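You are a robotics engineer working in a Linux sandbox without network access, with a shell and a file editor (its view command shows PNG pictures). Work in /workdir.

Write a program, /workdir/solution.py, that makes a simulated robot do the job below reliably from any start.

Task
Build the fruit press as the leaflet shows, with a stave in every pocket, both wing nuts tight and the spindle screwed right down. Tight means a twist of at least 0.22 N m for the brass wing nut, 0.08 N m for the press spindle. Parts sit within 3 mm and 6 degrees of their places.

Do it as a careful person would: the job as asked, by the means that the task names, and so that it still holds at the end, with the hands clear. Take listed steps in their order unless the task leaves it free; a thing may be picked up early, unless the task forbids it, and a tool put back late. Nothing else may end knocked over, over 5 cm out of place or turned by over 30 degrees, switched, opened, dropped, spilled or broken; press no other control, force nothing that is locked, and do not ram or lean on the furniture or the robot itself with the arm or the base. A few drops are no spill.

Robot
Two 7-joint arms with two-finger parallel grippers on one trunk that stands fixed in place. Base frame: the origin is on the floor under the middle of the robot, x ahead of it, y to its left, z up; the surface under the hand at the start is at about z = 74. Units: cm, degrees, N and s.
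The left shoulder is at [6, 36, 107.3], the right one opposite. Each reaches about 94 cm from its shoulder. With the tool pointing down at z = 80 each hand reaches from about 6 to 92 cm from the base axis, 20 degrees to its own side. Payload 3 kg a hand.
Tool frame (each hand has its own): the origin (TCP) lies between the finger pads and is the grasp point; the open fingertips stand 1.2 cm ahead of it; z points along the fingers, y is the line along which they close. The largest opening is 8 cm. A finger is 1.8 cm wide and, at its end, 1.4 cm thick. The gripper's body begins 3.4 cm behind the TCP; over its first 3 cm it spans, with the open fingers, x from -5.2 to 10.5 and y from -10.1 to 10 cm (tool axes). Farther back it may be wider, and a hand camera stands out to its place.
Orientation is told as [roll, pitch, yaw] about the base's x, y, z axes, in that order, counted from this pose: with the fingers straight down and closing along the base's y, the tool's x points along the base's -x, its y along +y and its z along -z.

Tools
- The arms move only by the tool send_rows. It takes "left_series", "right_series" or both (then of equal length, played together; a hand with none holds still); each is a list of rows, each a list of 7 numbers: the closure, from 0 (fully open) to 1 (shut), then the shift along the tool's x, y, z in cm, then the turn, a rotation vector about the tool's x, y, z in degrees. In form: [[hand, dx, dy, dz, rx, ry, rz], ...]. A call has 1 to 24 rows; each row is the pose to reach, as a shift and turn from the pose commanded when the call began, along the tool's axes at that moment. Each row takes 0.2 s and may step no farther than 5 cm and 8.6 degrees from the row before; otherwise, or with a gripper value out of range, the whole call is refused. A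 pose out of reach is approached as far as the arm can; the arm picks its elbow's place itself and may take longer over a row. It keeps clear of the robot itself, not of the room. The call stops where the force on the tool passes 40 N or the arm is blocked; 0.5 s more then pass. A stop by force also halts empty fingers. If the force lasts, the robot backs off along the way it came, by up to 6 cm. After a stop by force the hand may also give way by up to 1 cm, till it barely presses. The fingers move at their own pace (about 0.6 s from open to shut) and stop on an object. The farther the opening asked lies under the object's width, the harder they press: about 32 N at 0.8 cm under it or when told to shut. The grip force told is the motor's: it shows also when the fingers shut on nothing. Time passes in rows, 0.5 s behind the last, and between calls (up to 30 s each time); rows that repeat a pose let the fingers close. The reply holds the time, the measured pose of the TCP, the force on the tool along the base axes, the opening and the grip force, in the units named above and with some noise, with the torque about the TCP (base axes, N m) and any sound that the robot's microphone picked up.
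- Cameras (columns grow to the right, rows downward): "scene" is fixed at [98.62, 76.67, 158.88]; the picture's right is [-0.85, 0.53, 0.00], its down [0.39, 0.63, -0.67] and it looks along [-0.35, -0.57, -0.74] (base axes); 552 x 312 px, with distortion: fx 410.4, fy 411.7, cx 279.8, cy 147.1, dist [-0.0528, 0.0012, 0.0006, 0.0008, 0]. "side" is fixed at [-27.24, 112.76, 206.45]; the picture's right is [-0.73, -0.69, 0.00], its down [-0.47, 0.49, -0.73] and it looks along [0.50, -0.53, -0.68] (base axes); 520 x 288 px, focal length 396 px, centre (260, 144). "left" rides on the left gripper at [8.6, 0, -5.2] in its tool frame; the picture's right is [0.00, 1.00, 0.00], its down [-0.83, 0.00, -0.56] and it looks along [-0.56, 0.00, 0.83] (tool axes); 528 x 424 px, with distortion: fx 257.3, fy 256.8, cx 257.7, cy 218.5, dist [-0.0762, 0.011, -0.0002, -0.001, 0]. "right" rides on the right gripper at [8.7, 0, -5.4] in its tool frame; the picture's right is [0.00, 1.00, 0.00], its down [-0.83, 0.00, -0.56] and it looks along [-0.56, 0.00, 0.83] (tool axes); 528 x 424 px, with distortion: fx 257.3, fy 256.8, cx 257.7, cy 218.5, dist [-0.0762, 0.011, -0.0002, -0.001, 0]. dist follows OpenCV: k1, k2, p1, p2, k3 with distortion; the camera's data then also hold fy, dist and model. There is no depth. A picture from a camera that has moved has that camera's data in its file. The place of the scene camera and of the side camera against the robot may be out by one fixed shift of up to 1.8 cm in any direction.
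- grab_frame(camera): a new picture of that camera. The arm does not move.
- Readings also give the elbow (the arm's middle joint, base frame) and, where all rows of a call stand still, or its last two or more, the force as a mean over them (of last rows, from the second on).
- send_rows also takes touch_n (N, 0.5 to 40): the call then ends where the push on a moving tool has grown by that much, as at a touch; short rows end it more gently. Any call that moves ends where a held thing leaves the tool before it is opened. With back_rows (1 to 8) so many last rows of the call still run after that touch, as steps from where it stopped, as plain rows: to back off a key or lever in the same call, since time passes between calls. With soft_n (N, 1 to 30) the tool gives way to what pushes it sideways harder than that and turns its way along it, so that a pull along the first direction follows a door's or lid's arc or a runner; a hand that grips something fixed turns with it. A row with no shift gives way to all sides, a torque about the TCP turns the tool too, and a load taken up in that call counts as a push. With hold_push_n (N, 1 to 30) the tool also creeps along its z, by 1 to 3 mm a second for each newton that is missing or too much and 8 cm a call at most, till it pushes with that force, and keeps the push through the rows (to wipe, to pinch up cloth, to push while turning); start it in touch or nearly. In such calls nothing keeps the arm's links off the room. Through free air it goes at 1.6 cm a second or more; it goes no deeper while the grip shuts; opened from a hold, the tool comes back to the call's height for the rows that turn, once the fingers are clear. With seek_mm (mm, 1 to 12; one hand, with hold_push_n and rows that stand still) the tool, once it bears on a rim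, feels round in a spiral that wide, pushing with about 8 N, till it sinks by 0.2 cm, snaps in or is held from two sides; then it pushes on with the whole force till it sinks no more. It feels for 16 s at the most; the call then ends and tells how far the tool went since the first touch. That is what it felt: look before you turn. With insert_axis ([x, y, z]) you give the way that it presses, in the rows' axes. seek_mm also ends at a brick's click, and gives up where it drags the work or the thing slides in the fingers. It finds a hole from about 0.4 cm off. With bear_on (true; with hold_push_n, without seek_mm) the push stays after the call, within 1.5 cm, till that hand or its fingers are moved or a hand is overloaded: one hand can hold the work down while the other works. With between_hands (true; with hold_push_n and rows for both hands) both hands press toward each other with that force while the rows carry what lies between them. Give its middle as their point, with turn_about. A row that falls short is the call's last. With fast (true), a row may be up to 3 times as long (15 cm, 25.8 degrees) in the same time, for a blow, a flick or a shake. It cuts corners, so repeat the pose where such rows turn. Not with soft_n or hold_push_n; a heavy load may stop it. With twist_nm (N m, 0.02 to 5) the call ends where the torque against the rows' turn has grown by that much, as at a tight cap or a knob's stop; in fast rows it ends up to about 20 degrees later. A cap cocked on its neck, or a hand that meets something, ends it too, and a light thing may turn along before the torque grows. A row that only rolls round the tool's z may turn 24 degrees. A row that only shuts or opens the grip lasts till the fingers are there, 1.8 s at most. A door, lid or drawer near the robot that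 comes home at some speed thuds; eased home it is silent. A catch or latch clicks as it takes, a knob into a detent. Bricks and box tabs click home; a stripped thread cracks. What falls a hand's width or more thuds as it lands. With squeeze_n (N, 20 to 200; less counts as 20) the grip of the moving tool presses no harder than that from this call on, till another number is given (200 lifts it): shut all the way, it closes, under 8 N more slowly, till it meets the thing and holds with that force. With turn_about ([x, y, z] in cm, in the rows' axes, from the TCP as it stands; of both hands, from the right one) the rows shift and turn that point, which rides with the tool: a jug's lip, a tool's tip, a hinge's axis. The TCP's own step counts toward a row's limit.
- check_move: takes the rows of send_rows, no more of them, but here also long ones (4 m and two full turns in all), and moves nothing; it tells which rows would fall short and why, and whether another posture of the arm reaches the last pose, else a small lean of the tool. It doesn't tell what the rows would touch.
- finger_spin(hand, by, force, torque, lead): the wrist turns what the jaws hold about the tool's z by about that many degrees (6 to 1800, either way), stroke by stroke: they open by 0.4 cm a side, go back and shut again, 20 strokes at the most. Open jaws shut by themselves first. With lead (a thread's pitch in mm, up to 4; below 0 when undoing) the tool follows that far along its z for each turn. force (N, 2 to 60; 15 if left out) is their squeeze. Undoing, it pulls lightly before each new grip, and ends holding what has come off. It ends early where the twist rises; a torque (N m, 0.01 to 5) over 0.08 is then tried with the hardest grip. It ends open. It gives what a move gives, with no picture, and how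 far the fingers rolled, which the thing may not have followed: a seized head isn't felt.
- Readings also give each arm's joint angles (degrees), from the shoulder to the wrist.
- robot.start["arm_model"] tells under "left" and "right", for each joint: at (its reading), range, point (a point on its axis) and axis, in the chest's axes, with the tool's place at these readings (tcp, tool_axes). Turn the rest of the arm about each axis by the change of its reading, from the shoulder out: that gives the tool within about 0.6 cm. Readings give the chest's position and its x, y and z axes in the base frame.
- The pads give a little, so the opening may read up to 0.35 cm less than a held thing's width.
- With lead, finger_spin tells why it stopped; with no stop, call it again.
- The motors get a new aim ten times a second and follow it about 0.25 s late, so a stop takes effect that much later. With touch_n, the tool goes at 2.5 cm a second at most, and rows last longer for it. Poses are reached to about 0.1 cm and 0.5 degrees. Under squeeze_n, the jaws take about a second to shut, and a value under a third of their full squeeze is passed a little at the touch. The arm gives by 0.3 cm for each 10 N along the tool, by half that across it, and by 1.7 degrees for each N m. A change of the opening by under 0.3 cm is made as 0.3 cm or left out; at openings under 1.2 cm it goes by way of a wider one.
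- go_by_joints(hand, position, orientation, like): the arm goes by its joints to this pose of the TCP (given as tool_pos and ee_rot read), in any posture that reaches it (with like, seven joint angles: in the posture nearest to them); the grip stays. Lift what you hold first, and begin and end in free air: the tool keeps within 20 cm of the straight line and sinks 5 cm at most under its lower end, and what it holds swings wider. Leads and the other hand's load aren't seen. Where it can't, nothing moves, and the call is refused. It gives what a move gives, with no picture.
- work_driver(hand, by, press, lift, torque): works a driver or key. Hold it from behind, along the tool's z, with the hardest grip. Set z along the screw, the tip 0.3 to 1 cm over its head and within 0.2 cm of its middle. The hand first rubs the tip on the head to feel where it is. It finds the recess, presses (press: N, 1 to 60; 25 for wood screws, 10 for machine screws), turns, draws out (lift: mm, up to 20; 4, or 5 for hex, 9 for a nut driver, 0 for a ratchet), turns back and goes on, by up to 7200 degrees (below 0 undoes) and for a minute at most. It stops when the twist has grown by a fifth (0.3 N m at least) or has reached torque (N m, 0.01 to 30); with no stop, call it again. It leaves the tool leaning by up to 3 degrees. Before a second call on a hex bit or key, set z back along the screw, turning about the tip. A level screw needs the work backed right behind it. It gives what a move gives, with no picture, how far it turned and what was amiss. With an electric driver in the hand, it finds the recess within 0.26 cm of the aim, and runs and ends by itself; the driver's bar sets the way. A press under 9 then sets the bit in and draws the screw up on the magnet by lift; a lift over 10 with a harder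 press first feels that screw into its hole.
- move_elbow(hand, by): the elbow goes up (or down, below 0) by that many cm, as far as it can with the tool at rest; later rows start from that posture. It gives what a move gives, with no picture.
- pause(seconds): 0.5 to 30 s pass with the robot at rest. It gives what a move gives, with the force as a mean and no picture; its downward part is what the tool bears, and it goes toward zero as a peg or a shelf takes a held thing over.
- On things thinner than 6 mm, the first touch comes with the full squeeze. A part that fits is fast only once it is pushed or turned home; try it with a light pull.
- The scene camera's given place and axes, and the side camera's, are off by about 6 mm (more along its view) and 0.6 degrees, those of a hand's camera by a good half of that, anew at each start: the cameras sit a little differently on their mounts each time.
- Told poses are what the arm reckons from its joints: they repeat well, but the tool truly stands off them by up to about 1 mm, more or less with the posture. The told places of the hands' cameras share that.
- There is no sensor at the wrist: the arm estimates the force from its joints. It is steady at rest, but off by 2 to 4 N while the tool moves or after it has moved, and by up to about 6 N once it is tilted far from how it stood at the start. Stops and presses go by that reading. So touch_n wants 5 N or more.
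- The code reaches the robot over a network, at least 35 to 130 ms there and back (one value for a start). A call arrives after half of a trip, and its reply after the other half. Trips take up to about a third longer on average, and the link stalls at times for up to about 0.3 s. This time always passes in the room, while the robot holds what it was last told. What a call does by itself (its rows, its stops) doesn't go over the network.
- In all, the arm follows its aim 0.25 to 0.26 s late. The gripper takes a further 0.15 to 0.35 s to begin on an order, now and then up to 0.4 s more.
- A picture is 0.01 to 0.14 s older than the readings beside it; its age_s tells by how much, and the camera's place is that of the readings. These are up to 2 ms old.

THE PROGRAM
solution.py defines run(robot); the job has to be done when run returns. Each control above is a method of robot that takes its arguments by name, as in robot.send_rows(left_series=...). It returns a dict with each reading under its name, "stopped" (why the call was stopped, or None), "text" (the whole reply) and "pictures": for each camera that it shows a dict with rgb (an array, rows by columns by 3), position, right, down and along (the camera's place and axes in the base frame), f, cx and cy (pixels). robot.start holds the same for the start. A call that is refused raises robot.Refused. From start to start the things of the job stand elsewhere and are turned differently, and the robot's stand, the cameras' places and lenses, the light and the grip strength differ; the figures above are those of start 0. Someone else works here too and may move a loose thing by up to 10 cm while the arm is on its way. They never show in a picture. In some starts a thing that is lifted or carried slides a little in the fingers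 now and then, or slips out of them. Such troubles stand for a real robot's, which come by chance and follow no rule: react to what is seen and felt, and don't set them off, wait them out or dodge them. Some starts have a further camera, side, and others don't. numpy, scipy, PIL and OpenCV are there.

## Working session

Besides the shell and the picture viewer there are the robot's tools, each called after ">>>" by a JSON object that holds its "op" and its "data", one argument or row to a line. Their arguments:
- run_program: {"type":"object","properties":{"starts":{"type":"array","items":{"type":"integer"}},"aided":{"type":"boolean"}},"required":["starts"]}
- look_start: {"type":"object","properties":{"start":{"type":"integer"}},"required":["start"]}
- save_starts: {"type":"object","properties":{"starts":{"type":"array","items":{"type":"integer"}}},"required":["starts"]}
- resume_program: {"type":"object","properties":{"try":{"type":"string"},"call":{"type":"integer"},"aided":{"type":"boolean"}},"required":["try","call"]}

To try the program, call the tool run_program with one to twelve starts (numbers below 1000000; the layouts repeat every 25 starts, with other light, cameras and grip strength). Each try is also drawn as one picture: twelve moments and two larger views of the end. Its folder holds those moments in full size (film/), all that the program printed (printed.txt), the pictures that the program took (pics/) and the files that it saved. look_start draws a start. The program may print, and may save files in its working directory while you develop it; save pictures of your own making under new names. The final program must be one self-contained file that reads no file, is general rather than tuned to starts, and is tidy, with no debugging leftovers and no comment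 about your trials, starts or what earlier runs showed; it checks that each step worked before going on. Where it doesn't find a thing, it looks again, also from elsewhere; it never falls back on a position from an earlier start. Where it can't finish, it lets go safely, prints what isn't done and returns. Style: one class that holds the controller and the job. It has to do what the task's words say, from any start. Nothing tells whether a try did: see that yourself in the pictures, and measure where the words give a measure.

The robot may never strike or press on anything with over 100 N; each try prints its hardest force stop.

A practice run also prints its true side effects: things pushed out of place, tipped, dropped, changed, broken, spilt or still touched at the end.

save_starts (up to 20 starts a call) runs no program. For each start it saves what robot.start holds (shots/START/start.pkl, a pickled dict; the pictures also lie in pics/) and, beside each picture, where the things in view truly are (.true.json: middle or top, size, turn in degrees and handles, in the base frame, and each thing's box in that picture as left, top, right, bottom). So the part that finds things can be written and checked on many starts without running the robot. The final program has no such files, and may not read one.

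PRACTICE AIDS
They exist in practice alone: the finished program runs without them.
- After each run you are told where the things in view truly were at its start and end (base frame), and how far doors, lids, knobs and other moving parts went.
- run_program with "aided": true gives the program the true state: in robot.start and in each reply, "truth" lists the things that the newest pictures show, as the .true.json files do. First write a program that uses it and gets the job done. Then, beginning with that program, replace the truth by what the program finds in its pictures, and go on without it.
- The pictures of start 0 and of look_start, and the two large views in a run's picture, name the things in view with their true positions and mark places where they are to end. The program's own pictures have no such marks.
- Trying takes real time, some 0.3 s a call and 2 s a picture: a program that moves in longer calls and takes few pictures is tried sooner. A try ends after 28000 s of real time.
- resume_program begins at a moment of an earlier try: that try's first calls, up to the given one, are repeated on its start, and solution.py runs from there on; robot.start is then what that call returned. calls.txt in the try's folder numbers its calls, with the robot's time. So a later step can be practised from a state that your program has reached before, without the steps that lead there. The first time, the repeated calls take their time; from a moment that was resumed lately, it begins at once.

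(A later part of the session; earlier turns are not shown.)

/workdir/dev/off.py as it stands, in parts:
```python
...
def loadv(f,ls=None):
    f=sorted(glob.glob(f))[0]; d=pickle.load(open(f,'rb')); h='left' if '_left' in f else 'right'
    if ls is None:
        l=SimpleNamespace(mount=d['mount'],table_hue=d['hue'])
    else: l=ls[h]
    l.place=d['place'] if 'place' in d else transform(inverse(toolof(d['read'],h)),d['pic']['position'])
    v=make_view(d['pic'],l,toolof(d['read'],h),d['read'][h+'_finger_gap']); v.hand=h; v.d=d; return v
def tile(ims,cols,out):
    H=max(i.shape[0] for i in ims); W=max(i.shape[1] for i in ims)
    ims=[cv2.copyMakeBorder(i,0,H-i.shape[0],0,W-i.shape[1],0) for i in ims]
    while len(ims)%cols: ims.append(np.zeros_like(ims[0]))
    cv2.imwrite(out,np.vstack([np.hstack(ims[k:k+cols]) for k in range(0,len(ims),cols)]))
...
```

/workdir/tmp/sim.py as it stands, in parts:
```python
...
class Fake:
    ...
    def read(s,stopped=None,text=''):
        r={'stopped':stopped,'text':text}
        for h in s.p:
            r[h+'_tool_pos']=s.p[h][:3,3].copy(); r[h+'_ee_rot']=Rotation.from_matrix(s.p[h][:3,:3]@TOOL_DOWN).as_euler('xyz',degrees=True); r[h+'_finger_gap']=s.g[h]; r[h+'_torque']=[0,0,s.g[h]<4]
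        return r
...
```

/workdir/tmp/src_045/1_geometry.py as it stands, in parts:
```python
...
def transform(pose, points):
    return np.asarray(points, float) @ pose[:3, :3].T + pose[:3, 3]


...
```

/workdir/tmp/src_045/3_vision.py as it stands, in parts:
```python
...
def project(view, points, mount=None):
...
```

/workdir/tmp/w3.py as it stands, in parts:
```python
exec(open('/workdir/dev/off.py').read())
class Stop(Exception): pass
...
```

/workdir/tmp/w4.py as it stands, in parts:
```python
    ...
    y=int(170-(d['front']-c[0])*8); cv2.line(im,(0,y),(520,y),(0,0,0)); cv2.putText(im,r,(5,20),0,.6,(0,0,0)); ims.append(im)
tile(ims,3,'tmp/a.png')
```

>>> {"op": "run_program", "data": {
  "starts": [50,51,52,53,54,55,56,57,58,59,60,61],
  "aided": true
}}

```text
start 50: the program ran to its end; ended at 1703 s after 1011 calls; force stops 0; side effects: press block tipped; press spindle on the floor; press block was pushed out of place; picture: runs/045_start50/film.png
truly, at the start (base frame, cm): press pan middle [67.7, 14.7, 81.7], turned -173.0 degrees; drain plate middle [89.2, 35.8, 75.3], turned 173.0 degrees; beech stave middle [49.4, 49.0, 79.0], turned -86.0 degrees; beech stave middle [49.7, 43.6, 79.0], turned -86.0 degrees; beech stave middle [50.1, 38.2, 79.0], turned -86.0 degrees; beech stave middle [50.5, 32.8, 79.0], turned -86.0 degrees; beech stave middle [54.4, 49.3, 79.0], turned -86.0 degrees; beech stave middle [54.7, 43.9, 79.0], turned -86.0 degrees; beech stave middle [55.1, 38.6, 79.0], turned -86.0 degrees; beech stave middle [55.5, 33.2, 79.0], turned -86.0 degrees; beech stave middle [59.3, 49.7, 79.0], turned -86.0 degrees; beech stave middle [59.7, 44.3, 79.0], turned -86.0 degrees; beech stave middle [60.1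, 38.9, 79.0], turned -86.0 degrees; beech stave middle [60.5, 33.5, 79.0], turned -86.0 degrees; red hoop middle [72.5, -11.6, 74.8], turned -95.0 degrees; pressure plate middle [71.2, 47.6, 76.7], turned -87.0 degrees
truly, at the end (base frame, cm): press pan middle [57.7, 14.7, 81.7], turned 152.0 degrees; drain plate middle [57.1, 13.7, 78.3], turned -50.0 degrees; beech stave middle [55.6, 18.7, 81.5], turned 17.0 degrees; beech stave middle [58.3, 18.8, 81.5], turned -13.0 degrees; beech stave middle [60.7, 17.5, 81.5], turned -43.0 degrees; beech stave middle [62.2, 15.2, 81.5], turned -73.0 degrees; beech stave middle [53.3, 17.3, 81.5], turned -132.0 degrees; beech stave middle [62.3, 12.5, 81.5], turned -103.0 degrees; beech stave middle [61.0, 10.1, 81.5], turned -132.0 degrees; beech stave middle [58.7, 8.6, 81.5], turned 17.0 degrees; beech stave middle [56.0, 8.5, 81.5], turned -13.0 degrees; beech stave middle [53.6, 9.8, 81.5], turned -43.0 degrees; beech stave middle [52.1, 12.1, 81.5], turned -73.0 degrees; beech stave middle [52.1, 14.8, 81.5], turned -103.0 degrees; red hoop middle [57.2, 13.7, 85.4], turned -28.0 degrees; pressure plate middle [57.2, 13.7, 82.3], turned -144.0 degrees
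Trouble: the stave 8 slipped out of the fingers.
Trouble: the fingers missed the stave 8.
Trouble: the spindle slipped out of the fingers.
Trouble: the spindle is not where it was seen.
Trouble: the spindle has to be found first.
Trouble: the spindle is not where it was seen.
Trouble: the spindle is boxed in.
Trouble: the spindle is boxed in.
Trouble: the spindle is boxed in.
Trouble: the spindle is boxed in.
Trouble: the spindle is boxed in.
Not done: spindle.

start 51: the program ran to its end; ended at 1432 s after 863 calls; force stops 0; side effects: none; picture: runs/045_start51/film.png
truly, at the start (base frame, cm): press pan middle [76.0, 16.2, 81.7], turned 172.0 degrees; drain plate middle [82.6, 38.8, 75.3], turned 58.0 degrees; beech stave middle [56.8, 51.6, 79.0], turned -84.0 degrees; beech stave middle [57.3, 46.2, 79.0], turned -84.0 degrees; beech stave middle [57.9, 40.8, 79.0], turned -84.0 degrees; beech stave middle [58.4, 35.5, 79.0], turned -84.0 degrees; beech stave middle [61.7, 52.1, 79.0], turned -84.0 degrees; beech stave middle [62.3, 46.7, 79.0], turned -84.0 degrees; beech stave middle [62.9, 41.4, 79.0], turned -84.0 degrees; beech stave middle [63.4, 36.0, 79.0], turned -84.0 degrees; beech stave middle [66.7, 52.6, 79.0], turned -84.0 degrees; beech stave middle [67.3, 47.2, 79.0], turned -84.0 degrees; beech stave middle [67.8, 41.9, 79.0], turned -84.0 degrees; beech stave middle [68.4, 36.5, 79.0], turned -84.0 degrees; red hoop middle [86.8, -17.6, 74.8], turned 12.0 degrees; pressure plate middle [77.5, 61.4, 76.7], turned -75.0 degrees
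truly, at the end (base frame, cm): press pan middle [66.4, 10.7, 81.7], turned 135.0 degrees; drain plate middle [65.6, 9.8, 78.3], turned 27.0 degrees; beech stave middle [63.0, 14.4, 81.5], turned -150.0 degrees; beech stave middle [65.6, 15.1, 81.5], turned -1.0 degrees; beech stave middle [68.2, 14.3, 81.5], turned -30.0 degrees; beech stave middle [70.1, 12.5, 81.5], turned -60.0 degrees; beech stave middle [70.8, 9.8, 81.5], turned -91.0 degrees; beech stave middle [70.1, 7.2, 81.5], turned -120.0 degrees; beech stave middle [68.1, 5.3, 81.5], turned -150.0 degrees; beech stave middle [65.5, 4.6, 81.5], turned 0.0 degrees; beech stave middle [62.9, 5.3, 81.5], turned -30.0 degrees; beech stave middle [61.0, 7.3, 81.5], turned -60.0 degrees; beech stave middle [60.3, 9.9, 81.5], turned -90.0 degrees; beech stave middle [61.0, 12.5, 81.5], turned -120.0 degrees; red hoop middle [65.5, 9.8, 85.4], turned 135.0 degrees; pressure plate middle [65.6, 9.9, 82.3], turned -134.0 degrees
The press is built.

start 52: the program ran to its end; ended at 1437 s after 890 calls; force stops 0; side effects: none; picture: runs/045_start52/film.png
truly, at the start (base frame, cm): press pan middle [73.9, 14.1, 81.7], turned 104.0 degrees; drain plate middle [74.4, 41.5, 75.3], turned -178.0 degrees; beech stave middle [51.7, 51.4, 79.0], turned -90.0 degrees; beech stave middle [51.7, 46.0, 79.0], turned -90.0 degrees; beech stave middle [51.7, 40.6, 79.0], turned -90.0 degrees; beech stave middle [51.7, 35.2, 79.0], turned -90.0 degrees; beech stave middle [56.7, 51.4, 79.0], turned -90.0 degrees; beech stave middle [56.7, 46.0, 79.0], turned -90.0 degrees; beech stave middle [56.7, 40.6, 79.0], turned -90.0 degrees; beech stave middle [56.7, 35.2, 79.0], turned -90.0 degrees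; beech stave middle [61.7, 51.4, 79.0], turned -90.0 degrees; beech stave middle [61.7, 46.0, 79.0], turned -90.0 degrees; beech stave middle [61.7, 40.6, 79.0], turned -90.0 degrees; beech stave middle [61.7, 35.2, 79.0], turned -90.0 degrees; red hoop middle [80.0, -16.4, 74.8], turned 141.0 degrees; pressure plate middle [86.9, 50.2, 76.7], turned 20.0 degrees
truly, at the end (base frame, cm): press pan middle [63.2, 10.5, 81.7], turned 135.0 degrees; drain plate middle [62.4, 9.6, 78.3], turned 135.0 degrees; beech stave middle [62.4, 14.8, 81.5], turned 0.0 degrees; beech stave middle [59.9, 14.2, 81.5], turned -150.0 degrees; beech stave middle [65.0, 14.1, 81.5], turned -30.0 degrees; beech stave middle [66.9, 12.2, 81.5], turned -60.0 degrees; beech stave middle [67.6, 9.6, 81.5], turned -91.0 degrees; beech stave middle [66.9, 7.0, 81.5], turned -121.0 degrees; beech stave middle [65.0, 5.1, 81.5], turned -150.0 degrees; beech stave middle [62.3, 4.4, 81.5], turned 0.0 degrees; beech stave middle [59.7, 5.2, 81.5], turned -30.0 degrees; beech stave middle [57.8, 7.1, 81.5], turned -60.0 degrees; beech stave middle [57.1, 9.7, 81.5], turned -90.0 degrees; beech stave middle [57.9, 12.3, 81.5], turned -121.0 degrees; red hoop middle [62.4, 9.5, 85.5], turned 134.0 degrees; pressure plate middle [62.4, 9.7, 82.3], turned 0.0 degrees
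Trouble: the stave 11 slipped out of the fingers.
Trouble: the first nut slipped out of the fingers.
Trouble: the second nut slipped out of the fingers.
The press is built.

start 53: the program ran to its end; ended at 1291 s after 757 calls; force stops 0; side effects: none; picture: runs/045_start53/film.png
truly, at the start (base frame, cm): press pan middle [60.8, -0.5, 81.7], turned 81.0 degrees; drain plate middle [79.1, 25.4, 75.3], turned -111.0 degrees; beech stave middle [49.7, 34.8, 79.0], turned -83.0 degrees; beech stave middle [50.4, 29.5, 79.0], turned -83.0 degrees; beech stave middle [51.0, 24.1, 79.0], turned -83.0 degrees; beech stave middle [51.7, 18.7, 79.0], turned -83.0 degrees; beech stave middle [54.7, 35.4, 79.0], turned -83.0 degrees; beech stave middle [55.3, 30.1, 79.0], turned -83.0 degrees; beech stave middle [56.0, 24.7, 79.0], turned -83.0 degrees; beech stave middle [56.6, 19.4, 79.0], turned -83.0 degrees; beech stave middle [59.6, 36.0, 79.0], turned -83.0 degrees; beech stave middle [60.3, 30.7, 79.0], turned -83.0 degrees; beech stave middle [61.0, 25.3, 79.0], turned -83.0 degrees; beech stave middle [61.6, 20.0, 79.0], turned -83.0 degrees; red hoop middle [78.4, -31.1, 74.8], turned 85.0 degrees; pressure plate middle [76.4, 42.8, 76.7], turned 64.0 degrees
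truly, at the end (base frame, cm): press pan middle [60.8, -0.5, 81.7], turned 81.0 degrees; drain plate middle [59.7, -0.4, 78.3], turned -119.0 degrees; beech stave middle [61.7, 4.5, 81.5], turned -24.0 degrees; beech stave middle [63.9, 2.8, 81.5], turned -54.0 degrees; beech stave middle [64.8, 0.3, 81.5], turned -84.0 degrees; beech stave middle [64.4, -2.4, 81.5], turned -114.0 degrees; beech stave middle [62.7, -4.5, 81.5], turned -144.0 degrees; beech stave middle [60.2, -5.5, 81.5], turned 6.0 degrees; beech stave middle [57.5, -5.1, 81.5], turned -24.0 degrees; beech stave middle [55.4, -3.4, 81.5], turned -54.0 degrees; beech stave middle [54.4, -0.9, 81.5], turned -84.0 degrees; beech stave middle [54.8, 1.9, 81.5], turned -114.0 degrees; beech stave middle [56.5, 4.0, 81.5], turned -144.0 degrees; beech stave middle [59.0, 5.0, 81.5], turned 6.0 degrees; red hoop middle [59.6, -0.2, 85.4], turned -98.0 degrees; pressure plate middle [59.6, -0.2, 82.3], turned 22.0 degrees
Trouble: the plate is not where it was seen.
The press is built.

start 54: the program ran to its end; ended at 1356 s after 841 calls; force stops 0; side effects: none; picture: runs/045_start54/film.png
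truly, at the start (base frame, cm): press pan middle [71.3, 1.3, 81.7], turned -97.0 degrees; drain plate middle [75.0, 23.9, 75.3], turned -19.0 degrees; beech stave middle [53.3, 41.1, 79.0], turned -88.0 degrees; beech stave middle [53.5, 35.8, 79.0], turned -88.0 degrees; beech stave middle [53.7, 30.4, 79.0], turned -88.0 degrees; beech stave middle [53.9, 25.0, 79.0], turned -88.0 degrees; beech stave middle [58.3, 41.3, 79.0], turned -88.0 degrees; beech stave middle [58.5, 35.9, 79.0], turned -88.0 degrees; beech stave middle [58.7, 30.5, 79.0], turned -88.0 degrees; beech stave middle [58.9, 25.1, 79.0], turned -88.0 degrees; beech stave middle [63.3, 41.5, 79.0], turned -88.0 degrees; beech stave middle [63.5, 36.1, 79.0], turned -88.0 degrees; beech stave middle [63.7, 30.7, 79.0], turned -88.0 degrees; beech stave middle [63.9, 25.3, 79.0], turned -88.0 degrees; red hoop middle [73.1, -25.3, 74.8], turned 90.0 degrees; pressure plate middle [79.0, 44.4, 76.7], turned 33.0 degrees
truly, at the end (base frame, cm): press pan middle [63.7, 3.3, 81.7], turned -66.0 degrees; drain plate middle [64.8, 3.7, 78.3], turned -55.0 degrees; beech stave middle [65.6, -1.4, 81.5], turned 9.0 degrees; beech stave middle [62.9, -1.1, 81.5], turned -21.0 degrees; beech stave middle [60.7, 0.5, 81.5], turned -50.0 degrees; beech stave middle [59.6, 2.9, 81.5], turned -81.0 degrees; beech stave middle [59.9, 5.6, 81.5], turned -111.0 degrees; beech stave middle [61.4, 7.8, 81.5], turned -141.0 degrees; beech stave middle [63.9, 9.0, 81.5], turned 9.0 degrees; beech stave middle [66.6, 8.7, 81.5], turned -21.0 degrees; beech stave middle [68.8, 7.0, 81.5], turned -51.0 degrees; beech stave middle [69.9, 4.6, 81.5], turned -81.0 degrees; beech stave middle [69.6, 1.9, 81.5],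 turned -111.0 degrees; beech stave middle [68.0, -0.3, 81.5], turned -141.0 degrees; red hoop middle [64.8, 3.9, 85.4], turned -65.0 degrees; pressure plate middle [64.6, 3.9, 82.3], turned -18.0 degrees
The press is built.

start 55: the program ran to its end; ended at 1205 s after 731 calls; force stops 0; side effects: none; picture: runs/045_start55/film.png
truly, at the start (base frame, cm): press pan middle [50.7, 12.6, 81.7], turned -170.0 degrees; drain plate middle [68.1, 31.5, 75.3], turned 149.0 degrees; beech stave middle [41.9, 43.2, 79.0], turned -70.0 degrees; beech stave middle [43.8, 38.1, 79.0], turned -70.0 degrees; beech stave middle [45.6, 33.0, 79.0], turned -70.0 degrees; beech stave middle [47.4, 27.9, 79.0], turned -70.0 degrees; beech stave middle [46.7, 44.8, 79.0], turned -70.0 degrees; beech stave middle [48.5, 39.8, 79.0], turned -70.0 degrees; beech stave middle [50.3, 34.7, 79.0], turned -70.0 degrees; beech stave middle [52.1, 29.6, 79.0], turned -70.0 degrees; beech stave middle [51.4, 46.5, 79.0], turned -70.0 degrees; beech stave middle [53.2, 41.5, 79.0], turned -70.0 degrees; beech stave middle [55.0, 36.4, 79.0], turned -70.0 degrees; beech stave middle [56.8, 31.3, 79.0], turned -70.0 degrees; red hoop middle [63.1, -14.5, 74.8], turned 92.0 degrees; pressure plate middle [70.5, 45.3, 76.7], turned 161.0 degrees
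truly, at the end (base frame, cm): press pan middle [50.7, 12.6, 81.7], turned -170.0 degrees; drain plate middle [51.0, 11.4, 78.3], turned 160.0 degrees; beech stave middle [45.6, 11.9, 81.5], turned -95.0 degrees; beech stave middle [46.5, 14.5, 81.5], turned -125.0 degrees; beech stave middle [48.6, 16.2, 81.5], turned -154.0 degrees; beech stave middle [51.3, 16.7, 81.5], turned -5.0 degrees; beech stave middle [53.8, 15.8, 81.5], turned -34.0 degrees; beech stave middle [55.6, 13.7, 81.5], turned -65.0 degrees; beech stave middle [56.1, 11.1, 81.5], turned -95.0 degrees; beech stave middle [55.2, 8.5, 81.5], turned -125.0 degrees; beech stave middle [53.1, 6.7, 81.5], turned -155.0 degrees; beech stave middle [50.5, 6.3, 81.5], turned -5.0 degrees; beech stave middle [47.9, 7.2, 81.5], turned -34.0 degrees; beech stave middle [46.1, 9.2, 81.5], turned -64.0 degrees; red hoop middle [50.9, 11.4, 85.4], turned -169.0 degrees; pressure plate middle [50.9, 11.5, 82.3], turned 142.0 degrees
The press is built.

start 56: the program ran to its end; ended at 1153 s after 712 calls; force stops 0; side effects: none; picture: runs/045_start56/film.png
truly, at the start (base frame, cm): press pan middle [73.1, 3.0, 81.7], turned -173.0 degrees; drain plate middle [92.8, 23.5, 75.3], turned 108.0 degrees; beech stave middle [60.6, 43.3, 79.0], turned -99.0 degrees; beech stave middle [59.7, 38.0, 79.0], turned -99.0 degrees; beech stave middle [58.9, 32.6, 79.0], turned -99.0 degrees; beech stave middle [58.1, 27.3, 79.0], turned -99.0 degrees; beech stave middle [65.5, 42.6, 79.0], turned -99.0 degrees; beech stave middle [64.7, 37.2, 79.0], turned -99.0 degrees; beech stave middle [63.9, 31.9, 79.0], turned -99.0 degrees; beech stave middle [63.1, 26.5, 79.0], turned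 -99.0 degrees; beech stave middle [70.4, 41.8, 79.0], turned -99.0 degrees; beech stave middle [69.6, 36.5, 79.0], turned -99.0 degrees; beech stave middle [68.8, 31.1, 79.0], turned -99.0 degrees; beech stave middle [68.0, 25.8, 79.0], turned -99.0 degrees; red hoop middle [88.0, -27.2, 74.8], turned 41.0 degrees; pressure plate middle [89.3, 48.9, 76.7], turned -32.0 degrees
truly, at the end (base frame, cm): press pan middle [73.1, 3.0, 81.7], turned -173.0 degrees; drain plate middle [92.8, 23.5, 75.3], turned 108.0 degrees; beech stave middle [60.6, 43.3, 79.0], turned -99.0 degrees; beech stave middle [59.7, 38.0, 79.0], turned -99.0 degrees; beech stave middle [58.9, 32.6, 79.0], turned -99.0 degrees; beech stave middle [58.1, 27.3, 79.0], turned -99.0 degrees; beech stave middle [65.5, 42.6, 79.0], turned -99.0 degrees; beech stave middle [64.7, 37.2, 79.0], turned -99.0 degrees; beech stave middle [63.9, 31.9, 79.0], turned -99.0 degrees; beech stave middle [63.1, 26.5, 79.0], turned -99.0 degrees; beech stave middle [70.4, 41.8, 79.0], turned -99.0 degrees; beech stave middle [69.6, 36.5, 79.0], turned -99.0 degrees; beech stave middle [68.8, 31.1, 79.0], turned -99.0 degrees; beech stave middle [68.0, 25.8, 79.0], turned -99.0 degrees; red hoop middle [88.0, -27.2, 74.8], turned 41.0 degrees; pressure plate middle [89.3, 48.9, 76.7], turned -32.0 degrees
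Trouble: the pan is not where it was seen.
Trouble: the pan is not where it was seen.
Trouble: the pan is not where it was seen.
Trouble: the pan is not where it was seen.
Trouble: the pan is not where it was seen.
Trouble: the pan is not where it was seen.
Trouble: the pan is not where it was seen.
Trouble: the pan is not where it was seen.
Trouble: the pan is not where it was seen.
Not done: drain, stave 1, stave 2, stave 3, stave 4, stave 5, stave 6, stave 7, stave 8, stave 9, stave 10, stave 11, stave 12, hoop, plate, beam, fir

start 57: the program ran to its end; ended at 1399 s after 848 calls; force stops 0; side effects: none; picture: runs/045_start57/film.png
truly, at the start (base frame, cm): press pan middle [66.7, 11.0, 81.7], turned -3.0 degrees; drain plate middle [81.3, 40.0, 75.3], turned 168.0 degrees; beech stave middle [57.5, 52.8, 79.0], turned -108.0 degrees; beech stave middle [55.8, 47.7, 79.0], turned -108.0 degrees; beech stave middle [54.1, 42.6, 79.0], turned -108.0 degrees; beech stave middle [52.4, 37.4, 79.0], turned -108.0 degrees; beech stave middle [62.3, 51.2, 79.0], turned -108.0 degrees; beech stave middle [60.6, 46.1, 79.0], turned -108.0 degrees; beech stave middle [58.9, 41.0, 79.0], turned -108.0 degrees; beech stave middle [57.2, 35.9, 79.0], turned -108.0 degrees; beech stave middle [67.0, 49.7, 79.0], turned -108.0 degrees; beech stave middle [65.3, 44.5, 79.0], turned -108.0 degrees; beech stave middle [63.6, 39.4, 79.0], turned -108.0 degrees; beech stave middle [61.9, 34.3, 79.0], turned -108.0 degrees; red hoop middle [81.0, -9.2, 74.8], turned -80.0 degrees; pressure plate middle [73.1, 63.6, 76.7], turned -73.0 degrees
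truly, at the end (base frame, cm): press pan middle [60.4, 10.7, 81.7], turned -48.0 degrees; drain plate middle [61.4, 11.5, 78.3], turned 131.0 degrees; beech stave middle [63.6, 6.8, 81.5], turned -153.0 degrees; beech stave middle [61.0, 6.3, 81.5], turned -3.0 degrees; beech stave middle [58.4, 7.1, 81.5], turned -33.0 degrees; beech stave middle [56.6, 9.1, 81.5], turned -63.0 degrees; beech stave middle [56.0, 11.8, 81.5], turned -93.0 degrees; beech stave middle [56.9, 14.3, 81.5], turned -122.0 degrees; beech stave middle [58.9, 16.1, 81.5], turned -153.0 degrees; beech stave middle [61.6, 16.7, 81.5], turned -4.0 degrees; beech stave middle [64.1, 15.9, 81.5], turned -33.0 degrees; beech stave middle [65.9, 13.9, 81.5], turned -62.0 degrees; beech stave middle [66.5, 11.2, 81.5], turned -93.0 degrees; beech stave middle [65.6, 8.6, 81.5], turned -123.0 degrees; red hoop middle [61.4, 11.5, 85.4], turned -48.0 degrees; pressure plate middle [61.2, 11.5, 82.3], turned -151.0 degrees
Trouble: the drain slipped out of the fingers.
Trouble: the plate slipped out of the fingers.
The press is built.

start 58: the program ran to its end; ended at 1358 s after 805 calls; force stops 0; side effects: none; picture: runs/045_start58/film.png
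truly, at the start (base frame, cm): press pan middle [79.1, 12.6, 81.7], turned -6.0 degrees; drain plate middle [76.2, 31.7, 75.3], turned -3.0 degrees; beech stave middle [57.4, 44.4, 79.0], turned -87.0 degrees; beech stave middle [57.7, 39.0, 79.0], turned -87.0 degrees; beech stave middle [58.0, 33.6, 79.0], turned -87.0 degrees; beech stave middle [58.2, 28.2, 79.0], turned -87.0 degrees; beech stave middle [62.4, 44.7, 79.0], turned -87.0 degrees; beech stave middle [62.7, 39.3, 79.0], turned -87.0 degrees; beech stave middle [62.9, 33.9, 79.0], turned -87.0 degrees; beech stave middle [63.2, 28.5, 79.0], turned -87.0 degrees; beech stave middle [67.4, 44.9, 79.0], turned -87.0 degrees; beech stave middle [67.7, 39.5, 79.0], turned -87.0 degrees; beech stave middle [67.9, 34.1, 79.0], turned -87.0 degrees; beech stave middle [68.2, 28.7, 79.0], turned -87.0 degrees; red hoop middle [79.8, -18.8, 74.8], turned -90.0 degrees; pressure plate middle [80.5, 44.4, 76.7], turned 5.0 degrees
truly, at the end (base frame, cm): press pan middle [64.0, 10.6, 81.7], turned -50.0 degrees; drain plate middle [64.9, 11.4, 78.3], turned 68.0 degrees; beech stave middle [67.1, 6.6, 81.5], turned -155.0 degrees; beech stave middle [64.5, 6.2, 81.5], turned -5.0 degrees; beech stave middle [61.9, 7.1, 81.5], turned -35.0 degrees; beech stave middle [60.2, 9.2, 81.5], turned -65.0 degrees; beech stave middle [59.7, 11.8, 81.5], turned -94.0 degrees; beech stave middle [60.6, 14.4, 81.5], turned -125.0 degrees; beech stave middle [62.6, 16.1, 81.5], turned 25.0 degrees; beech stave middle [65.3, 16.6, 81.5], turned -5.0 degrees; beech stave middle [67.9, 15.7, 81.5], turned -35.0 degrees; beech stave middle [69.7, 13.6, 81.5], turned -65.0 degrees; beech stave middle [70.1, 10.9, 81.5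], turned -95.0 degrees; beech stave middle [69.2, 8.4, 81.5], turned -125.0 degrees; red hoop middle [65.0, 11.4, 85.4], turned -50.0 degrees; pressure plate middle [64.9, 11.5, 82.3], turned -45.0 degrees
The press is built.

start 59: the program ran to its end; ended at 1374 s after 851 calls; force stops 0; side effects: none; picture: runs/045_start59/film.png
truly, at the start (base frame, cm): press pan middle [61.9, -0.5, 81.7], turned -33.0 degrees; drain plate middle [78.7, 22.9, 75.3], turned -98.0 degrees; beech stave middle [51.0, 41.9, 79.0], turned -91.0 degrees; beech stave middle [50.9, 36.5, 79.0], turned -91.0 degrees; beech stave middle [50.8, 31.1, 79.0], turned -91.0 degrees; beech stave middle [50.7, 25.7, 79.0], turned -91.0 degrees; beech stave middle [56.0, 41.9, 79.0], turned -91.0 degrees; beech stave middle [55.9, 36.5, 79.0], turned -91.0 degrees; beech stave middle [55.8, 31.1, 79.0], turned -91.0 degrees; beech stave middle [55.7, 25.7, 79.0], turned -91.0 degrees; beech stave middle [61.0, 41.8, 79.0], turned -91.0 degrees; beech stave middle [60.9, 36.4, 79.0], turned -91.0 degrees; beech stave middle [60.8, 31.0, 79.0], turned -91.0 degrees; beech stave middle [60.7, 25.6, 79.0], turned -91.0 degrees; red hoop middle [76.5, -27.6, 74.8], turned -127.0 degrees; pressure plate middle [80.2, 39.4, 76.7], turned 139.0 degrees
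truly, at the end (base frame, cm): press pan middle [61.9, -0.6, 81.7], turned -32.0 degrees; drain plate middle [62.7, 0.5, 78.3], turned -115.0 degrees; beech stave middle [66.1, -3.4, 81.5], turned -138.0 degrees; beech stave middle [63.7, -4.6, 81.5], turned 13.0 degrees; beech stave middle [61.0, -4.6, 81.5], turned -17.0 degrees; beech stave middle [58.7, -3.1, 81.5], turned -47.0 degrees; beech stave middle [57.5, -0.7, 81.5], turned -77.0 degrees; beech stave middle [57.6, 2.0, 81.5], turned -108.0 degrees; beech stave middle [59.1, 4.3, 81.5], turned -138.0 degrees; beech stave middle [61.4, 5.5, 81.5], turned -167.0 degrees; beech stave middle [64.1, 5.5, 81.5], turned -17.0 degrees; beech stave middle [66.4, 4.0, 81.5], turned -48.0 degrees; beech stave middle [67.7, 1.6, 81.5], turned -78.0 degrees; beech stave middle [67.6, -1.1, 81.5], turned -107.0 degrees; red hoop middle [62.6, 0.4, 85.4], turned 148.0 degrees; pressure plate middle [62.6, 0.4, 82.3], turned 92.0 degrees
Trouble: the spindle slipped out of the fingers.
Trouble: the second nut slipped out of the fingers.
Trouble: the second nut slipped out of the fingers.
The press is built.

start 60: the program ran to its end; ended at 1383 s after 828 calls; force stops 1, the hardest at 40 N; side effects: none; picture: runs/045_start60/film.png
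truly, at the start (base frame, cm): press pan middle [80.3, 1.7, 81.7], turned -106.0 degrees; drain plate middle [83.2, 35.4, 75.3], turned -53.0 degrees; beech stave middle [59.6, 45.6, 79.0], turned -80.0 degrees; beech stave middle [60.5, 40.3, 79.0], turned -80.0 degrees; beech stave middle [61.5, 35.0, 79.0], turned -80.0 degrees; beech stave middle [62.4, 29.7, 79.0], turned -80.0 degrees; beech stave middle [64.5, 46.5, 79.0], turned -80.0 degrees; beech stave middle [65.5, 41.2, 79.0], turned -80.0 degrees; beech stave middle [66.4, 35.9, 79.0], turned -80.0 degrees; beech stave middle [67.3, 30.5, 79.0], turned -80.0 degrees; beech stave middle [69.4, 47.4, 79.0], turned -80.0 degrees; beech stave middle [70.4, 42.0, 79.0], turned -80.0 degrees; beech stave middle [71.3, 36.7, 79.0], turned -80.0 degrees; beech stave middle [72.3, 31.4, 79.0], turned -80.0 degrees; red hoop middle [84.8, -23.9, 74.8], turned -89.0 degrees; pressure plate middle [88.6, 50.0, 76.7], turned 11.0 degrees
truly, at the end (base frame, cm): press pan middle [63.4, 3.0, 81.7], turned -67.0 degrees; drain plate middle [64.6, 3.5, 78.3], turned -120.0 degrees; beech stave middle [65.3, -1.7, 81.5], turned 8.0 degrees; beech stave middle [62.5, -1.4, 81.5], turned -22.0 degrees; beech stave middle [60.4, 0.2, 81.5], turned -52.0 degrees; beech stave middle [59.3, 2.8, 81.5], turned -82.0 degrees; beech stave middle [59.6, 5.4, 81.5], turned -112.0 degrees; beech stave middle [61.3, 7.7, 81.5], turned -142.0 degrees; beech stave middle [63.8, 8.7, 81.5], turned 8.0 degrees; beech stave middle [66.5, 8.4, 81.5], turned -22.0 degrees; beech stave middle [68.7, 6.7, 81.5], turned -52.0 degrees; beech stave middle [69.7, 4.2, 81.5], turned -82.0 degrees; beech stave middle [69.3, 1.5, 81.5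], turned -112.0 degrees; beech stave middle [67.7, -0.7, 81.5], turned -142.0 degrees; red hoop middle [64.5, 3.6, 85.4], turned -66.0 degrees; pressure plate middle [64.5, 3.4, 82.3], turned -71.0 degrees
The press is built.

start 61: the program ran to its end; ended at 1475 s after 892 calls; force stops 1, the hardest at 40 N; side effects: press block tipped; press block was pushed out of place; picture: runs/045_start61/film.png
truly, at the start (base frame, cm): press pan middle [79.6, 11.2, 81.7], turned 2.0 degrees; drain plate middle [92.3, 34.9, 75.3], turned -69.0 degrees; beech stave middle [64.7, 44.2, 79.0], turned -82.0 degrees; beech stave middle [65.5, 38.8, 79.0], turned -82.0 degrees; beech stave middle [66.2, 33.5, 79.0], turned -82.0 degrees; beech stave middle [66.9, 28.1, 79.0], turned -82.0 degrees; beech stave middle [69.7, 44.8, 79.0], turned -82.0 degrees; beech stave middle [70.4, 39.5, 79.0], turned -82.0 degrees; beech stave middle [71.1, 34.1, 79.0], turned -82.0 degrees; beech stave middle [71.9, 28.8, 79.0], turned -82.0 degrees; beech stave middle [74.7, 45.5, 79.0], turned -82.0 degrees; beech stave middle [75.4, 40.2, 79.0], turned -82.0 degrees; beech stave middle [76.1, 34.8, 79.0], turned -82.0 degrees; beech stave middle [76.8, 29.5, 79.0], turned -82.0 degrees; red hoop middle [91.2, -16.2, 74.8], turned -120.0 degrees; pressure plate middle [91.5, 60.5, 76.7], turned 133.0 degrees
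truly, at the end (base frame, cm): press pan middle [67.9, 6.6, 81.7], turned -51.0 degrees; drain plate middle [68.8, 7.2, 78.3], turned -127.0 degrees; beech stave middle [70.9, 2.6, 81.5], turned -156.0 degrees; beech stave middle [68.2, 2.1, 81.5], turned -7.0 degrees; beech stave middle [65.7, 3.1, 81.5], turned -36.0 degrees; beech stave middle [64.0, 5.2, 81.5], turned -66.0 degrees; beech stave middle [63.6, 7.9, 81.5], turned -96.0 degrees; beech stave middle [64.6, 10.4, 81.5], turned -126.0 degrees; beech stave middle [66.7, 12.2, 81.5], turned 24.0 degrees; beech stave middle [69.4, 12.5, 81.5], turned -7.0 degrees; beech stave middle [71.9, 11.6, 81.5], turned -37.0 degrees; beech stave middle [73.6, 9.4, 81.5], turned -67.0 degrees; beech stave middle [74.0, 6.7, 81.5], turned -96.0 degrees; beech stave middle [73.0, 4.2, 81.5], turned -126.0 degrees; red hoop middle [68.9, 7.4, 85.4], turned -51.0 degrees; pressure plate middle [68.8, 7.3, 82.3], turned 72.0 degrees
Trouble: the spindle does not stand in its block.
Trouble: the block is not where it was seen.
Trouble: the spindle has to be found first.
Trouble: the spindle does not stand in its block.
Trouble: the drain slipped out of the fingers.
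Trouble: the drain slipped out of the fingers.
Trouble: the spindle is boxed in.
Trouble: the spindle is boxed in.
Trouble: the spindle is boxed in.
Trouble: the spindle is boxed in.
Trouble: the spindle is boxed in.
Trouble: the spindle is boxed in.
Trouble: the spindle is boxed in.
Trouble: the spindle is boxed in.
Trouble: the spindle is boxed in.
Not done: spindle.
```

```bash
cd /workdir; sed -n "/===== prepare_pan/,\$p" runs/045_start56/log.txt | cut -c1-170 | head -48
```

```text
===== prepare_pan () c 30 t 48.9 v 9
     v10 fit share 0.10 moved [0.17 0.15 0.  ] [ 0.    0.   -0.29] [-0.02 -0.01  0.06 -0.05  0.15  0.11]
     v10 fit share 0.16 moved [0.33 0.66 0.  ] [ 0.    0.   -3.44] 
     v10 fit share 0.37 moved [1.61 1.48 0.  ] [ 0.    0.   -8.89] [-0.2   0.59 -4.6  -0.23 -0.15 -0.12]
     v10 fit share 0.14 moved [0.02 0.07 0.  ] [0.   0.   0.05] [-0.01  0.02 -0.15  0.09 -0.07 -0.05]
     v10 fit share 0.18 moved [0.41 0.17 0.  ] [0.   0.   0.09] [-0.04  0.52 -4.3  -0.45  0.31  0.22]
    pan False [70.5 -0.5 74.  -8.   0. ]
Trouble: the pan is not where it was seen.
     v13 fit share 0.26 moved [ 0.09 -0.01  0.  ] [ 0.    0.   -0.67] 
     v13 fit share 0.90 moved [-0.89  0.91  0.  ] [ 0.    0.   -0.86] 
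     v13 fit share 0.66 moved [ 0.   -0.02  0.  ] [ 0.    0.   -0.29] 
    pan False [73.75  1.   74.    8.    0.  ]
     v14 fit share 0.20 moved [ 0.07 -0.06  0.  ] [0.   0.   0.58] 
     v14 fit share 0.84 moved [ 1.01 -1.51  0.  ] [  0.     0.   -13.58] 
     v14 fit share 0.46 moved [ 0.06 -0.05  0.  ] [ 0.    0.   -0.84] 
    pan False [  71.75    3.5    74.   -156.      0.  ]
     v15 fit share 0.12 moved [0.06 0.08 0.  ] [0.   0.   0.95] 
     v15 fit share 0.17 moved [-1.09  0.35  0.  ] [ 0.    0.   -3.76] 
     v15 fit share 0.15 moved [-0.04 -0.1   0.  ] [0.   0.   0.55] 
    pan False [  75.75    3.75   74.   -188.      0.  ]
     v20 fit share 0.25 moved [0.03 0.12 0.  ] [0.   0.   0.07] 
     v20 fit share 0.90 moved [-0.9   1.17  0.  ] [ 0.   0.  -4.9] 
     v20 fit share 0.65 moved [ 0.01 -0.04  0.  ] [ 0.    0.   -0.16] 
    pan False [73.75  0.75 74.   12.    0.  ]
     v21 fit share 0.15 moved [0.16 0.07 0.  ] [0.   0.   0.28] 
     v21 fit share 0.21 moved [-0.55  0.74  0.  ] [ 0.   0.  -0.9] 
     v21 fit share 0.14 moved [ 0.14 -0.02  0.  ] [ 0.    0.   -0.38] 
    pan False [71.  -0.5 74.  -8.   0. ]
     v22 fit share 0.20 moved [ 0.11 -0.02  0.  ] [0.   0.   0.74] 
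     v22 fit share 0.91 moved [ 1.5  -1.56  0.  ] [ 0.    0.   -9.08] 
     v22 fit share 0.63 moved [ 0.07 -0.04  0.  ] [ 0.    0.   -0.18] 
    pan False [  71.25    3.5    74.   -164.      0.  ]
     v25 fit share 0.22 moved [0.06 0.   0.  ] [ 0.   0.  -0.7] 
     v25 fit share 0.92 moved [-0.92  0.93  0.  ] [ 0.    0.   -1.11] 
     v25 fit share 0.60 moved [ 0.01 -0.04  0.  ] [ 0.    0.   -0.05] 
    pan False [73.75  1.   74.    8.    0.  ]
     v26 fit share 0.14 moved [0.04 0.12 0.  ] [0.   0.   0.86] 
     v26 fit share 0.21 moved [-0.99  0.04  0.  ] [0.   0.   5.48] 
     v26 fit share 0.17 moved [ 0.04 -0.08  0.  ] [0.   0.   0.22] 
    pan False [  76.      3.75   74.   -188.      0.  ]
     v27 fit share 0.17 moved [ 0.06 -0.16  0.  ] [ 0.    0.   -1.04] 
     v27 fit share 0.91 moved [ 1.27 -1.3   0.  ] [  0.     0.   -16.92] 
     v27 fit share 0.62 moved [ 0.06 -0.03  0.  ] [ 0.    0.   -0.33] 
    pan False [  71.5     3.25   74.   -156.      0.  ]
     v32 fit share 0.22 moved [ 0.13 -0.07  0.  ] [0.   0.   0.96] 
     v32 fit share 0.92 moved [-0.2   1.16  0.  ] [ 0.   0.  -0.8] 
     v32 fit share 0.64 moved [ 0.04 -0.05  0.  ] [ 0.    0.   -0.38] 
    pan False [73.    0.75 74.    8.    0.  ]
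```

```bash
cd /workdir; sed -n "/===== lay_out/,/== STATE lay_out/p" runs/045_start61/log.txt | grep -v -E "fit share|shown_at" | cut -c1-210 | head -50; echo; sed -n "/===== fasten ('spindle/,\$p" runs/045_start50/log.txt | grep -v -E "fit share|shown_at" | cut -c1-210 | head -24
```

```text
===== lay_out () c 138 t 239.4 v 37
    lower left -0.02 err [-0.02 -0.02] [0.02 0.1  0.27] c144 t248.1 r [ 67.84 -18.74  75.43  80.1    0.1 ] F[-1.2, -0.2, -0.2] M[0.04, 0.17, 0.26] gap 3.25
    grip 1.58
  took second nut cost 0.0 at [ 67.86 -18.72  74.    79.83   0.  ] c147 t251.9 r [ 67.86 -18.75  78.45  80.1    0.1 ] F[-0.5, 0.7, -1.8] M[0.0, -0.01, -0.1] gap 1.58
    lower left 0.79 err [0.01 0.03] [-0.    0.   -0.01] c149 t256.6 r [ 65.24 -23.55  75.44  80.1    0.1 ] F[1.2, 0.6, -0.6] M[0.11, 0.09, 0.13] gap 1.6 stop
    lower left -0.02 err [-0.03 -0.01] [-0.14 -0.02  0.1 ] c158 t270.9 r [ 61.2   -9.16  75.6  -38.7    0.14] F[-1.5, 0.8, 0.5] M[-0.18, -0.15, 0.09] gap 2.58
    grip 1.27
  took spindle cost 3.8 at [ 67.28  -5.93  75.19 -38.8   90.  ] c162 t279.2 r [ 68.54 -21.19  81.23 -38.7    0.1 ] F[0.1, 0.8, -1.5] M[-0.1, 0.15, -0.03] gap 1.27
    lower left 0.79 err [-0.03  0.08] [ 0.23 -0.19  0.18] c164 t285.8 r [ 64.07 -54.72  75.59  51.1    0.41] F[-2.0, 1.0, -1.3] M[-0.13, -0.1, 0.16] gap 1.27 stop
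    lower left 0.05 err [0.01 0.02] [-0.06  0.05 -0.16] c172 t298.7 r [ 64.08 -51.4   75.68 -38.54  40.  ] F[-0.5, -0.8, 0.7] M[0.05, 0.09, 0.38] gap 4.41
    grip 2.34
  took spindle cost 0.8 at [ 60.78 -48.82  75.19  51.62  90.  ] c176 t304.7 r [ 68.51 -51.44  78.59 -38.04  40.1 ] F[-1.8, -1.0, -0.3] M[-0.05, -0.22, 0.18] gap 2.34
    hold [2.98 0.08 3.02] [-39.72  38.49 -82.72]
    lower left 0.05 err [-0.06  0.01] [ 0.14 -0.09  0.12] c184 t319.6 r [  70.25  -10.48   80.84 -256.96   50.33] F[-1.3, -2.2, -1.2] M[0.32, -0.04, 0.03] gap 2.34
    lower left -0.07 err [-0.01 -0.05] [ 0.08  0.12 -0.31] c200 t345.9 r [70.13 -9.53 81.   12.6   0.14] F[-0.4, 0.3, 0.6] M[-0.04, 0.05, 0.25] gap 4.6
    grip 2.36
  took spindle cost 0.1 at [  70.14   -9.48   74.57 -167.09    0.  ] c203 t349.3 r [70.13 -9.47 84.1  12.6   0.14] F[0.0, -0.3, -2.1] M[0.08, 0.16, -0.02] gap 2.36
    hold [0.   0.03 6.49] [  0.75   0.05 179.42]
    lower left 0.01 err [0.02 0.02] [-0.01  0.24  0.25] c209 t359.7 r [70.21 -9.71 83.07 72.8   0.45] F[-1.4, 1.4, -1.0] M[-0.16, -0.04, 0.2] gap 2.36
Trouble: the spindle does not stand in its block.
    lower left 0.05 err [0.04 0.03] [ 0.13 -0.18  0.19] c232 t394.2 r [69.14 -7.76 80.97 10.1   0.22] F[-1.5, 0.1, -0.5] M[-0.08, -0.04, 0.24] gap 4.54
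      !! 234 send_rows ['stopped in row 1 (right hand): the force on the tool passed its limit at 40 N (the readings are from after the stop); the commanded pose is now the measured one']
    grip 2.36
  took spindle cost 1.6 at [69.1  -7.79 74.42  9.91  0.  ] c235 t397.4 r [69.05 -7.83 83.94  9.7   0.14] F[-0.3, 1.6, -2.6] M[-0.14, 0.11, -0.04] gap 2.36
    hold [ 0.16 -0.07  6.92] [ 0.81  0.97 -0.71]
Trouble: the block is not where it was seen.
    lower left 0.94 err [ 0.02 -0.03] [-0.04  0.16  0.01] c251 t431.9 r [69.17 -7.83 81.48  9.21  1.13] F[-0.8, -0.6, 0.1] M[0.12, 0.13, 0.16] gap 2.36 stop
Trouble: the spindle has to be found first.
    lower left -0.07 err [0.03 0.02] [ 0.15  0.33 -0.13] c265 t452.5 r [69.11 -7.77 80.96  9.3   0.36] F[-0.7, 0.2, -0.1] M[-0.02, 0.03, 0.31] gap 4.6
    grip 2.36
  took spindle cost 0.1 at [  69.08   -7.79   74.53 -170.57    0.  ] c268 t456.0 r [69.06 -7.83 83.97  9.3   0.2 ] F[0.2, -0.3, -1.0] M[0.06, 0.25, 0.03] gap 2.36
    hold [ 0.01 -0.04  6.44] [  0.31  -0.77 179.33]
    lower left -0.08 err [0.01 0.02] [ 0.13  0.06 -0.08] c274 t466.4 r [69.04 -7.87 82.93 69.9   0.67] F[-0.7, 0.5, -2.6] M[0.02, 0.26, 0.16] gap 2.36
Trouble: the spindle does not stand in its block.
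== STATE lay_out after call 294

===== fasten ('spindle',) c 789 t 1339.1 v 111
    lower left 0.02 err [-0.05  0.01] [0.02 0.1  0.2 ] c797 t1356.1 l [ 55.19 -10.49  81.06  -9.5    0.1 ] F[-1.2, -0.8, 0.7] M[0.25, -0.14, 0.09] gap 4.56
    grip 2.37
  took spindle cost 0.8 at [  55.24  -10.5    74.54 -189.7     0.  ] c800 t1360.1 l [ 55.23 -10.54  84.    -9.9    0.1 ] F[-1.2, -1.1, -1.3] M[0.24, -0.28, 0.09] gap 2.37
      !! 801 send_rows ['heard: thud', 'stopped in row 3 (left hand): the held thing left the tool; the commanded pose is now the measured one']
Trouble: the spindle slipped out of the fingers.
      !! 802 send_rows ['heard: thud']
Trouble: the spindle is not where it was seen.
Trouble: the spindle has to be found first.
Trouble: the spindle is not where it was seen.
  DRAG spindle at [  88.28   23.09   75.19 -173.39   90.  ] NONE
Trouble: the spindle is boxed in.
  DRAG spindle at [  88.28   23.09   75.19 -173.39   90.  ] NONE
Trouble: the spindle is boxed in.
  DRAG spindle at [  88.28   23.09   75.19 -173.39   90.  ] NONE
Trouble: the spindle is boxed in.
  DRAG spindle at [  88.28   23.09   75.19 -173.39   90.  ] NONE
Trouble: the spindle is boxed in.
  DRAG spindle at [  88.28   23.09   75.19 -173.39   90.  ] NONE
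Trouble: the spindle is boxed in.
== STATE fastenspindle after call 1010
===== withdraw () c 1010 t 1693.4 v 175
== STATE withdraw after call 1011
Not done: spindle.
```

```bash
cd /workdir; sed -n "/===== lay_out/,/== STATE lay_out/p" runs/045_start61/log.txt | awk '/fit share/{v=$1; if(v!=p){printf "%s ",v}; printf "%s ",$4; p=v; next} {print ""; print substr($0,1,90)}' | grep -v "^$" | cut -c1-200 | sed -n '14,48p'; cat > tmp/w5.py <<'E'
exec(open('/workdir/dev/off.py').read())
r=sys.argv[1]; name=sys.argv[2]; ims=[]
for k in sys.argv[3:]:
    v=loadv(f'runs/{r}/v{int(k):03d}*'); c=project(v,transform(v.d['things'][name].pose,[[0,0,3]]))[0].astype(int)
    im=cv2.copyMakeBorder(v.rgb[:,:,::-1].astype(np.uint8),200,200,200,200,0); c=c.clip(0,500)+200
    im=cv2.resize(im[c[1]-80:c[1]+80,c[0]-80:c[0]+80],None,fx=2,fy=2,interpolation=cv2.INTER_CUBIC); cv2.putText(im,k,(5,20),0,.6,(0,255,0),2); ims.append(im)
tile(ims,4,'tmp/a.png')
E
python3 tmp/w5.py 045_start61 block 41 42 43 44 45 46 47 48 49 52 54 56
```

```text
    grip 2.34
  took spindle cost 0.8 at [ 60.78 -48.82  75.19  51.62  90.  ] c176 t304.7 r [ 68.51 -51.
v41 0.92 0.96 0.92 1.00 0.92 1.00 0.79 0.71 0.53 
    hold [2.98 0.08 3.02] [-39.72  38.49 -82.72]
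0.75 0.75 0.75 
    lower left 0.05 err [-0.06  0.01] [ 0.14 -0.09  0.12] c184 t319.6 r [  70.25  -10.48  
v43 0.38 0.62 0.90 0.40 0.90 0.90 0.46 0.45 0.90 v44 0.54 0.87 0.88 0.87 0.87 0.88 0.58 0.86 0.88 
    lower left -0.07 err [-0.01 -0.05] [ 0.08  0.12 -0.31] c200 t345.9 r [70.13 -9.53 81. 
    grip 2.36
  took spindle cost 0.1 at [  70.14   -9.48   74.57 -167.09    0.  ] c203 t349.3 r [70.13 
v45 0.86 0.36 0.54 0.87 0.87 0.87 0.53 0.33 0.34 
    hold [0.   0.03 6.49] [  0.75   0.05 179.42]
0.62 0.95 0.95 
    lower left 0.01 err [0.02 0.02] [-0.01  0.24  0.25] c209 t359.7 r [70.21 -9.71 83.07 7
v47 0.24 0.22 0.28 0.23 0.29 0.26 0.20 0.21 0.25 
Trouble: the spindle does not stand in its block.
v49 0.32 
    shown_at spindle 0.00 colour 0.02
0.28 
    shown_at spindle 0.00 colour 0.12
0.29 
    shown_at spindle 0.00 colour 0.15
0.26 
    shown_at spindle 0.00 colour 0.06
0.23 
    shown_at spindle 0.00 colour 0.05
0.28 
    shown_at spindle 0.00 colour 0.06
v50 0.54 0.46 0.92 0.91 0.92 0.92 0.65 0.92 0.92 v51 0.44 0.86 0.81 0.86 0.81 0.81 0.49 0.83 0.85 
    lower left 0.05 err [0.04 0.03] [ 0.13 -0.18  0.19] c232 t394.2 r [69.14 -7.76 80.97 1
      !! 234 send_rows ['stopped in row 1 (right hand): the force on the tool passed its l
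    grip 2.36
  took spindle cost 1.6 at [69.1  -7.79 74.42  9.91  0.  ] c235 t397.4 r [69.05 -7.83 83.9
v52 0.64 0.18 0.66 0.84 0.62 0.82 0.84 0.84 0.60 
    hold [ 0.16 -0.07  6.92] [ 0.81  0.97 -0.71]
```

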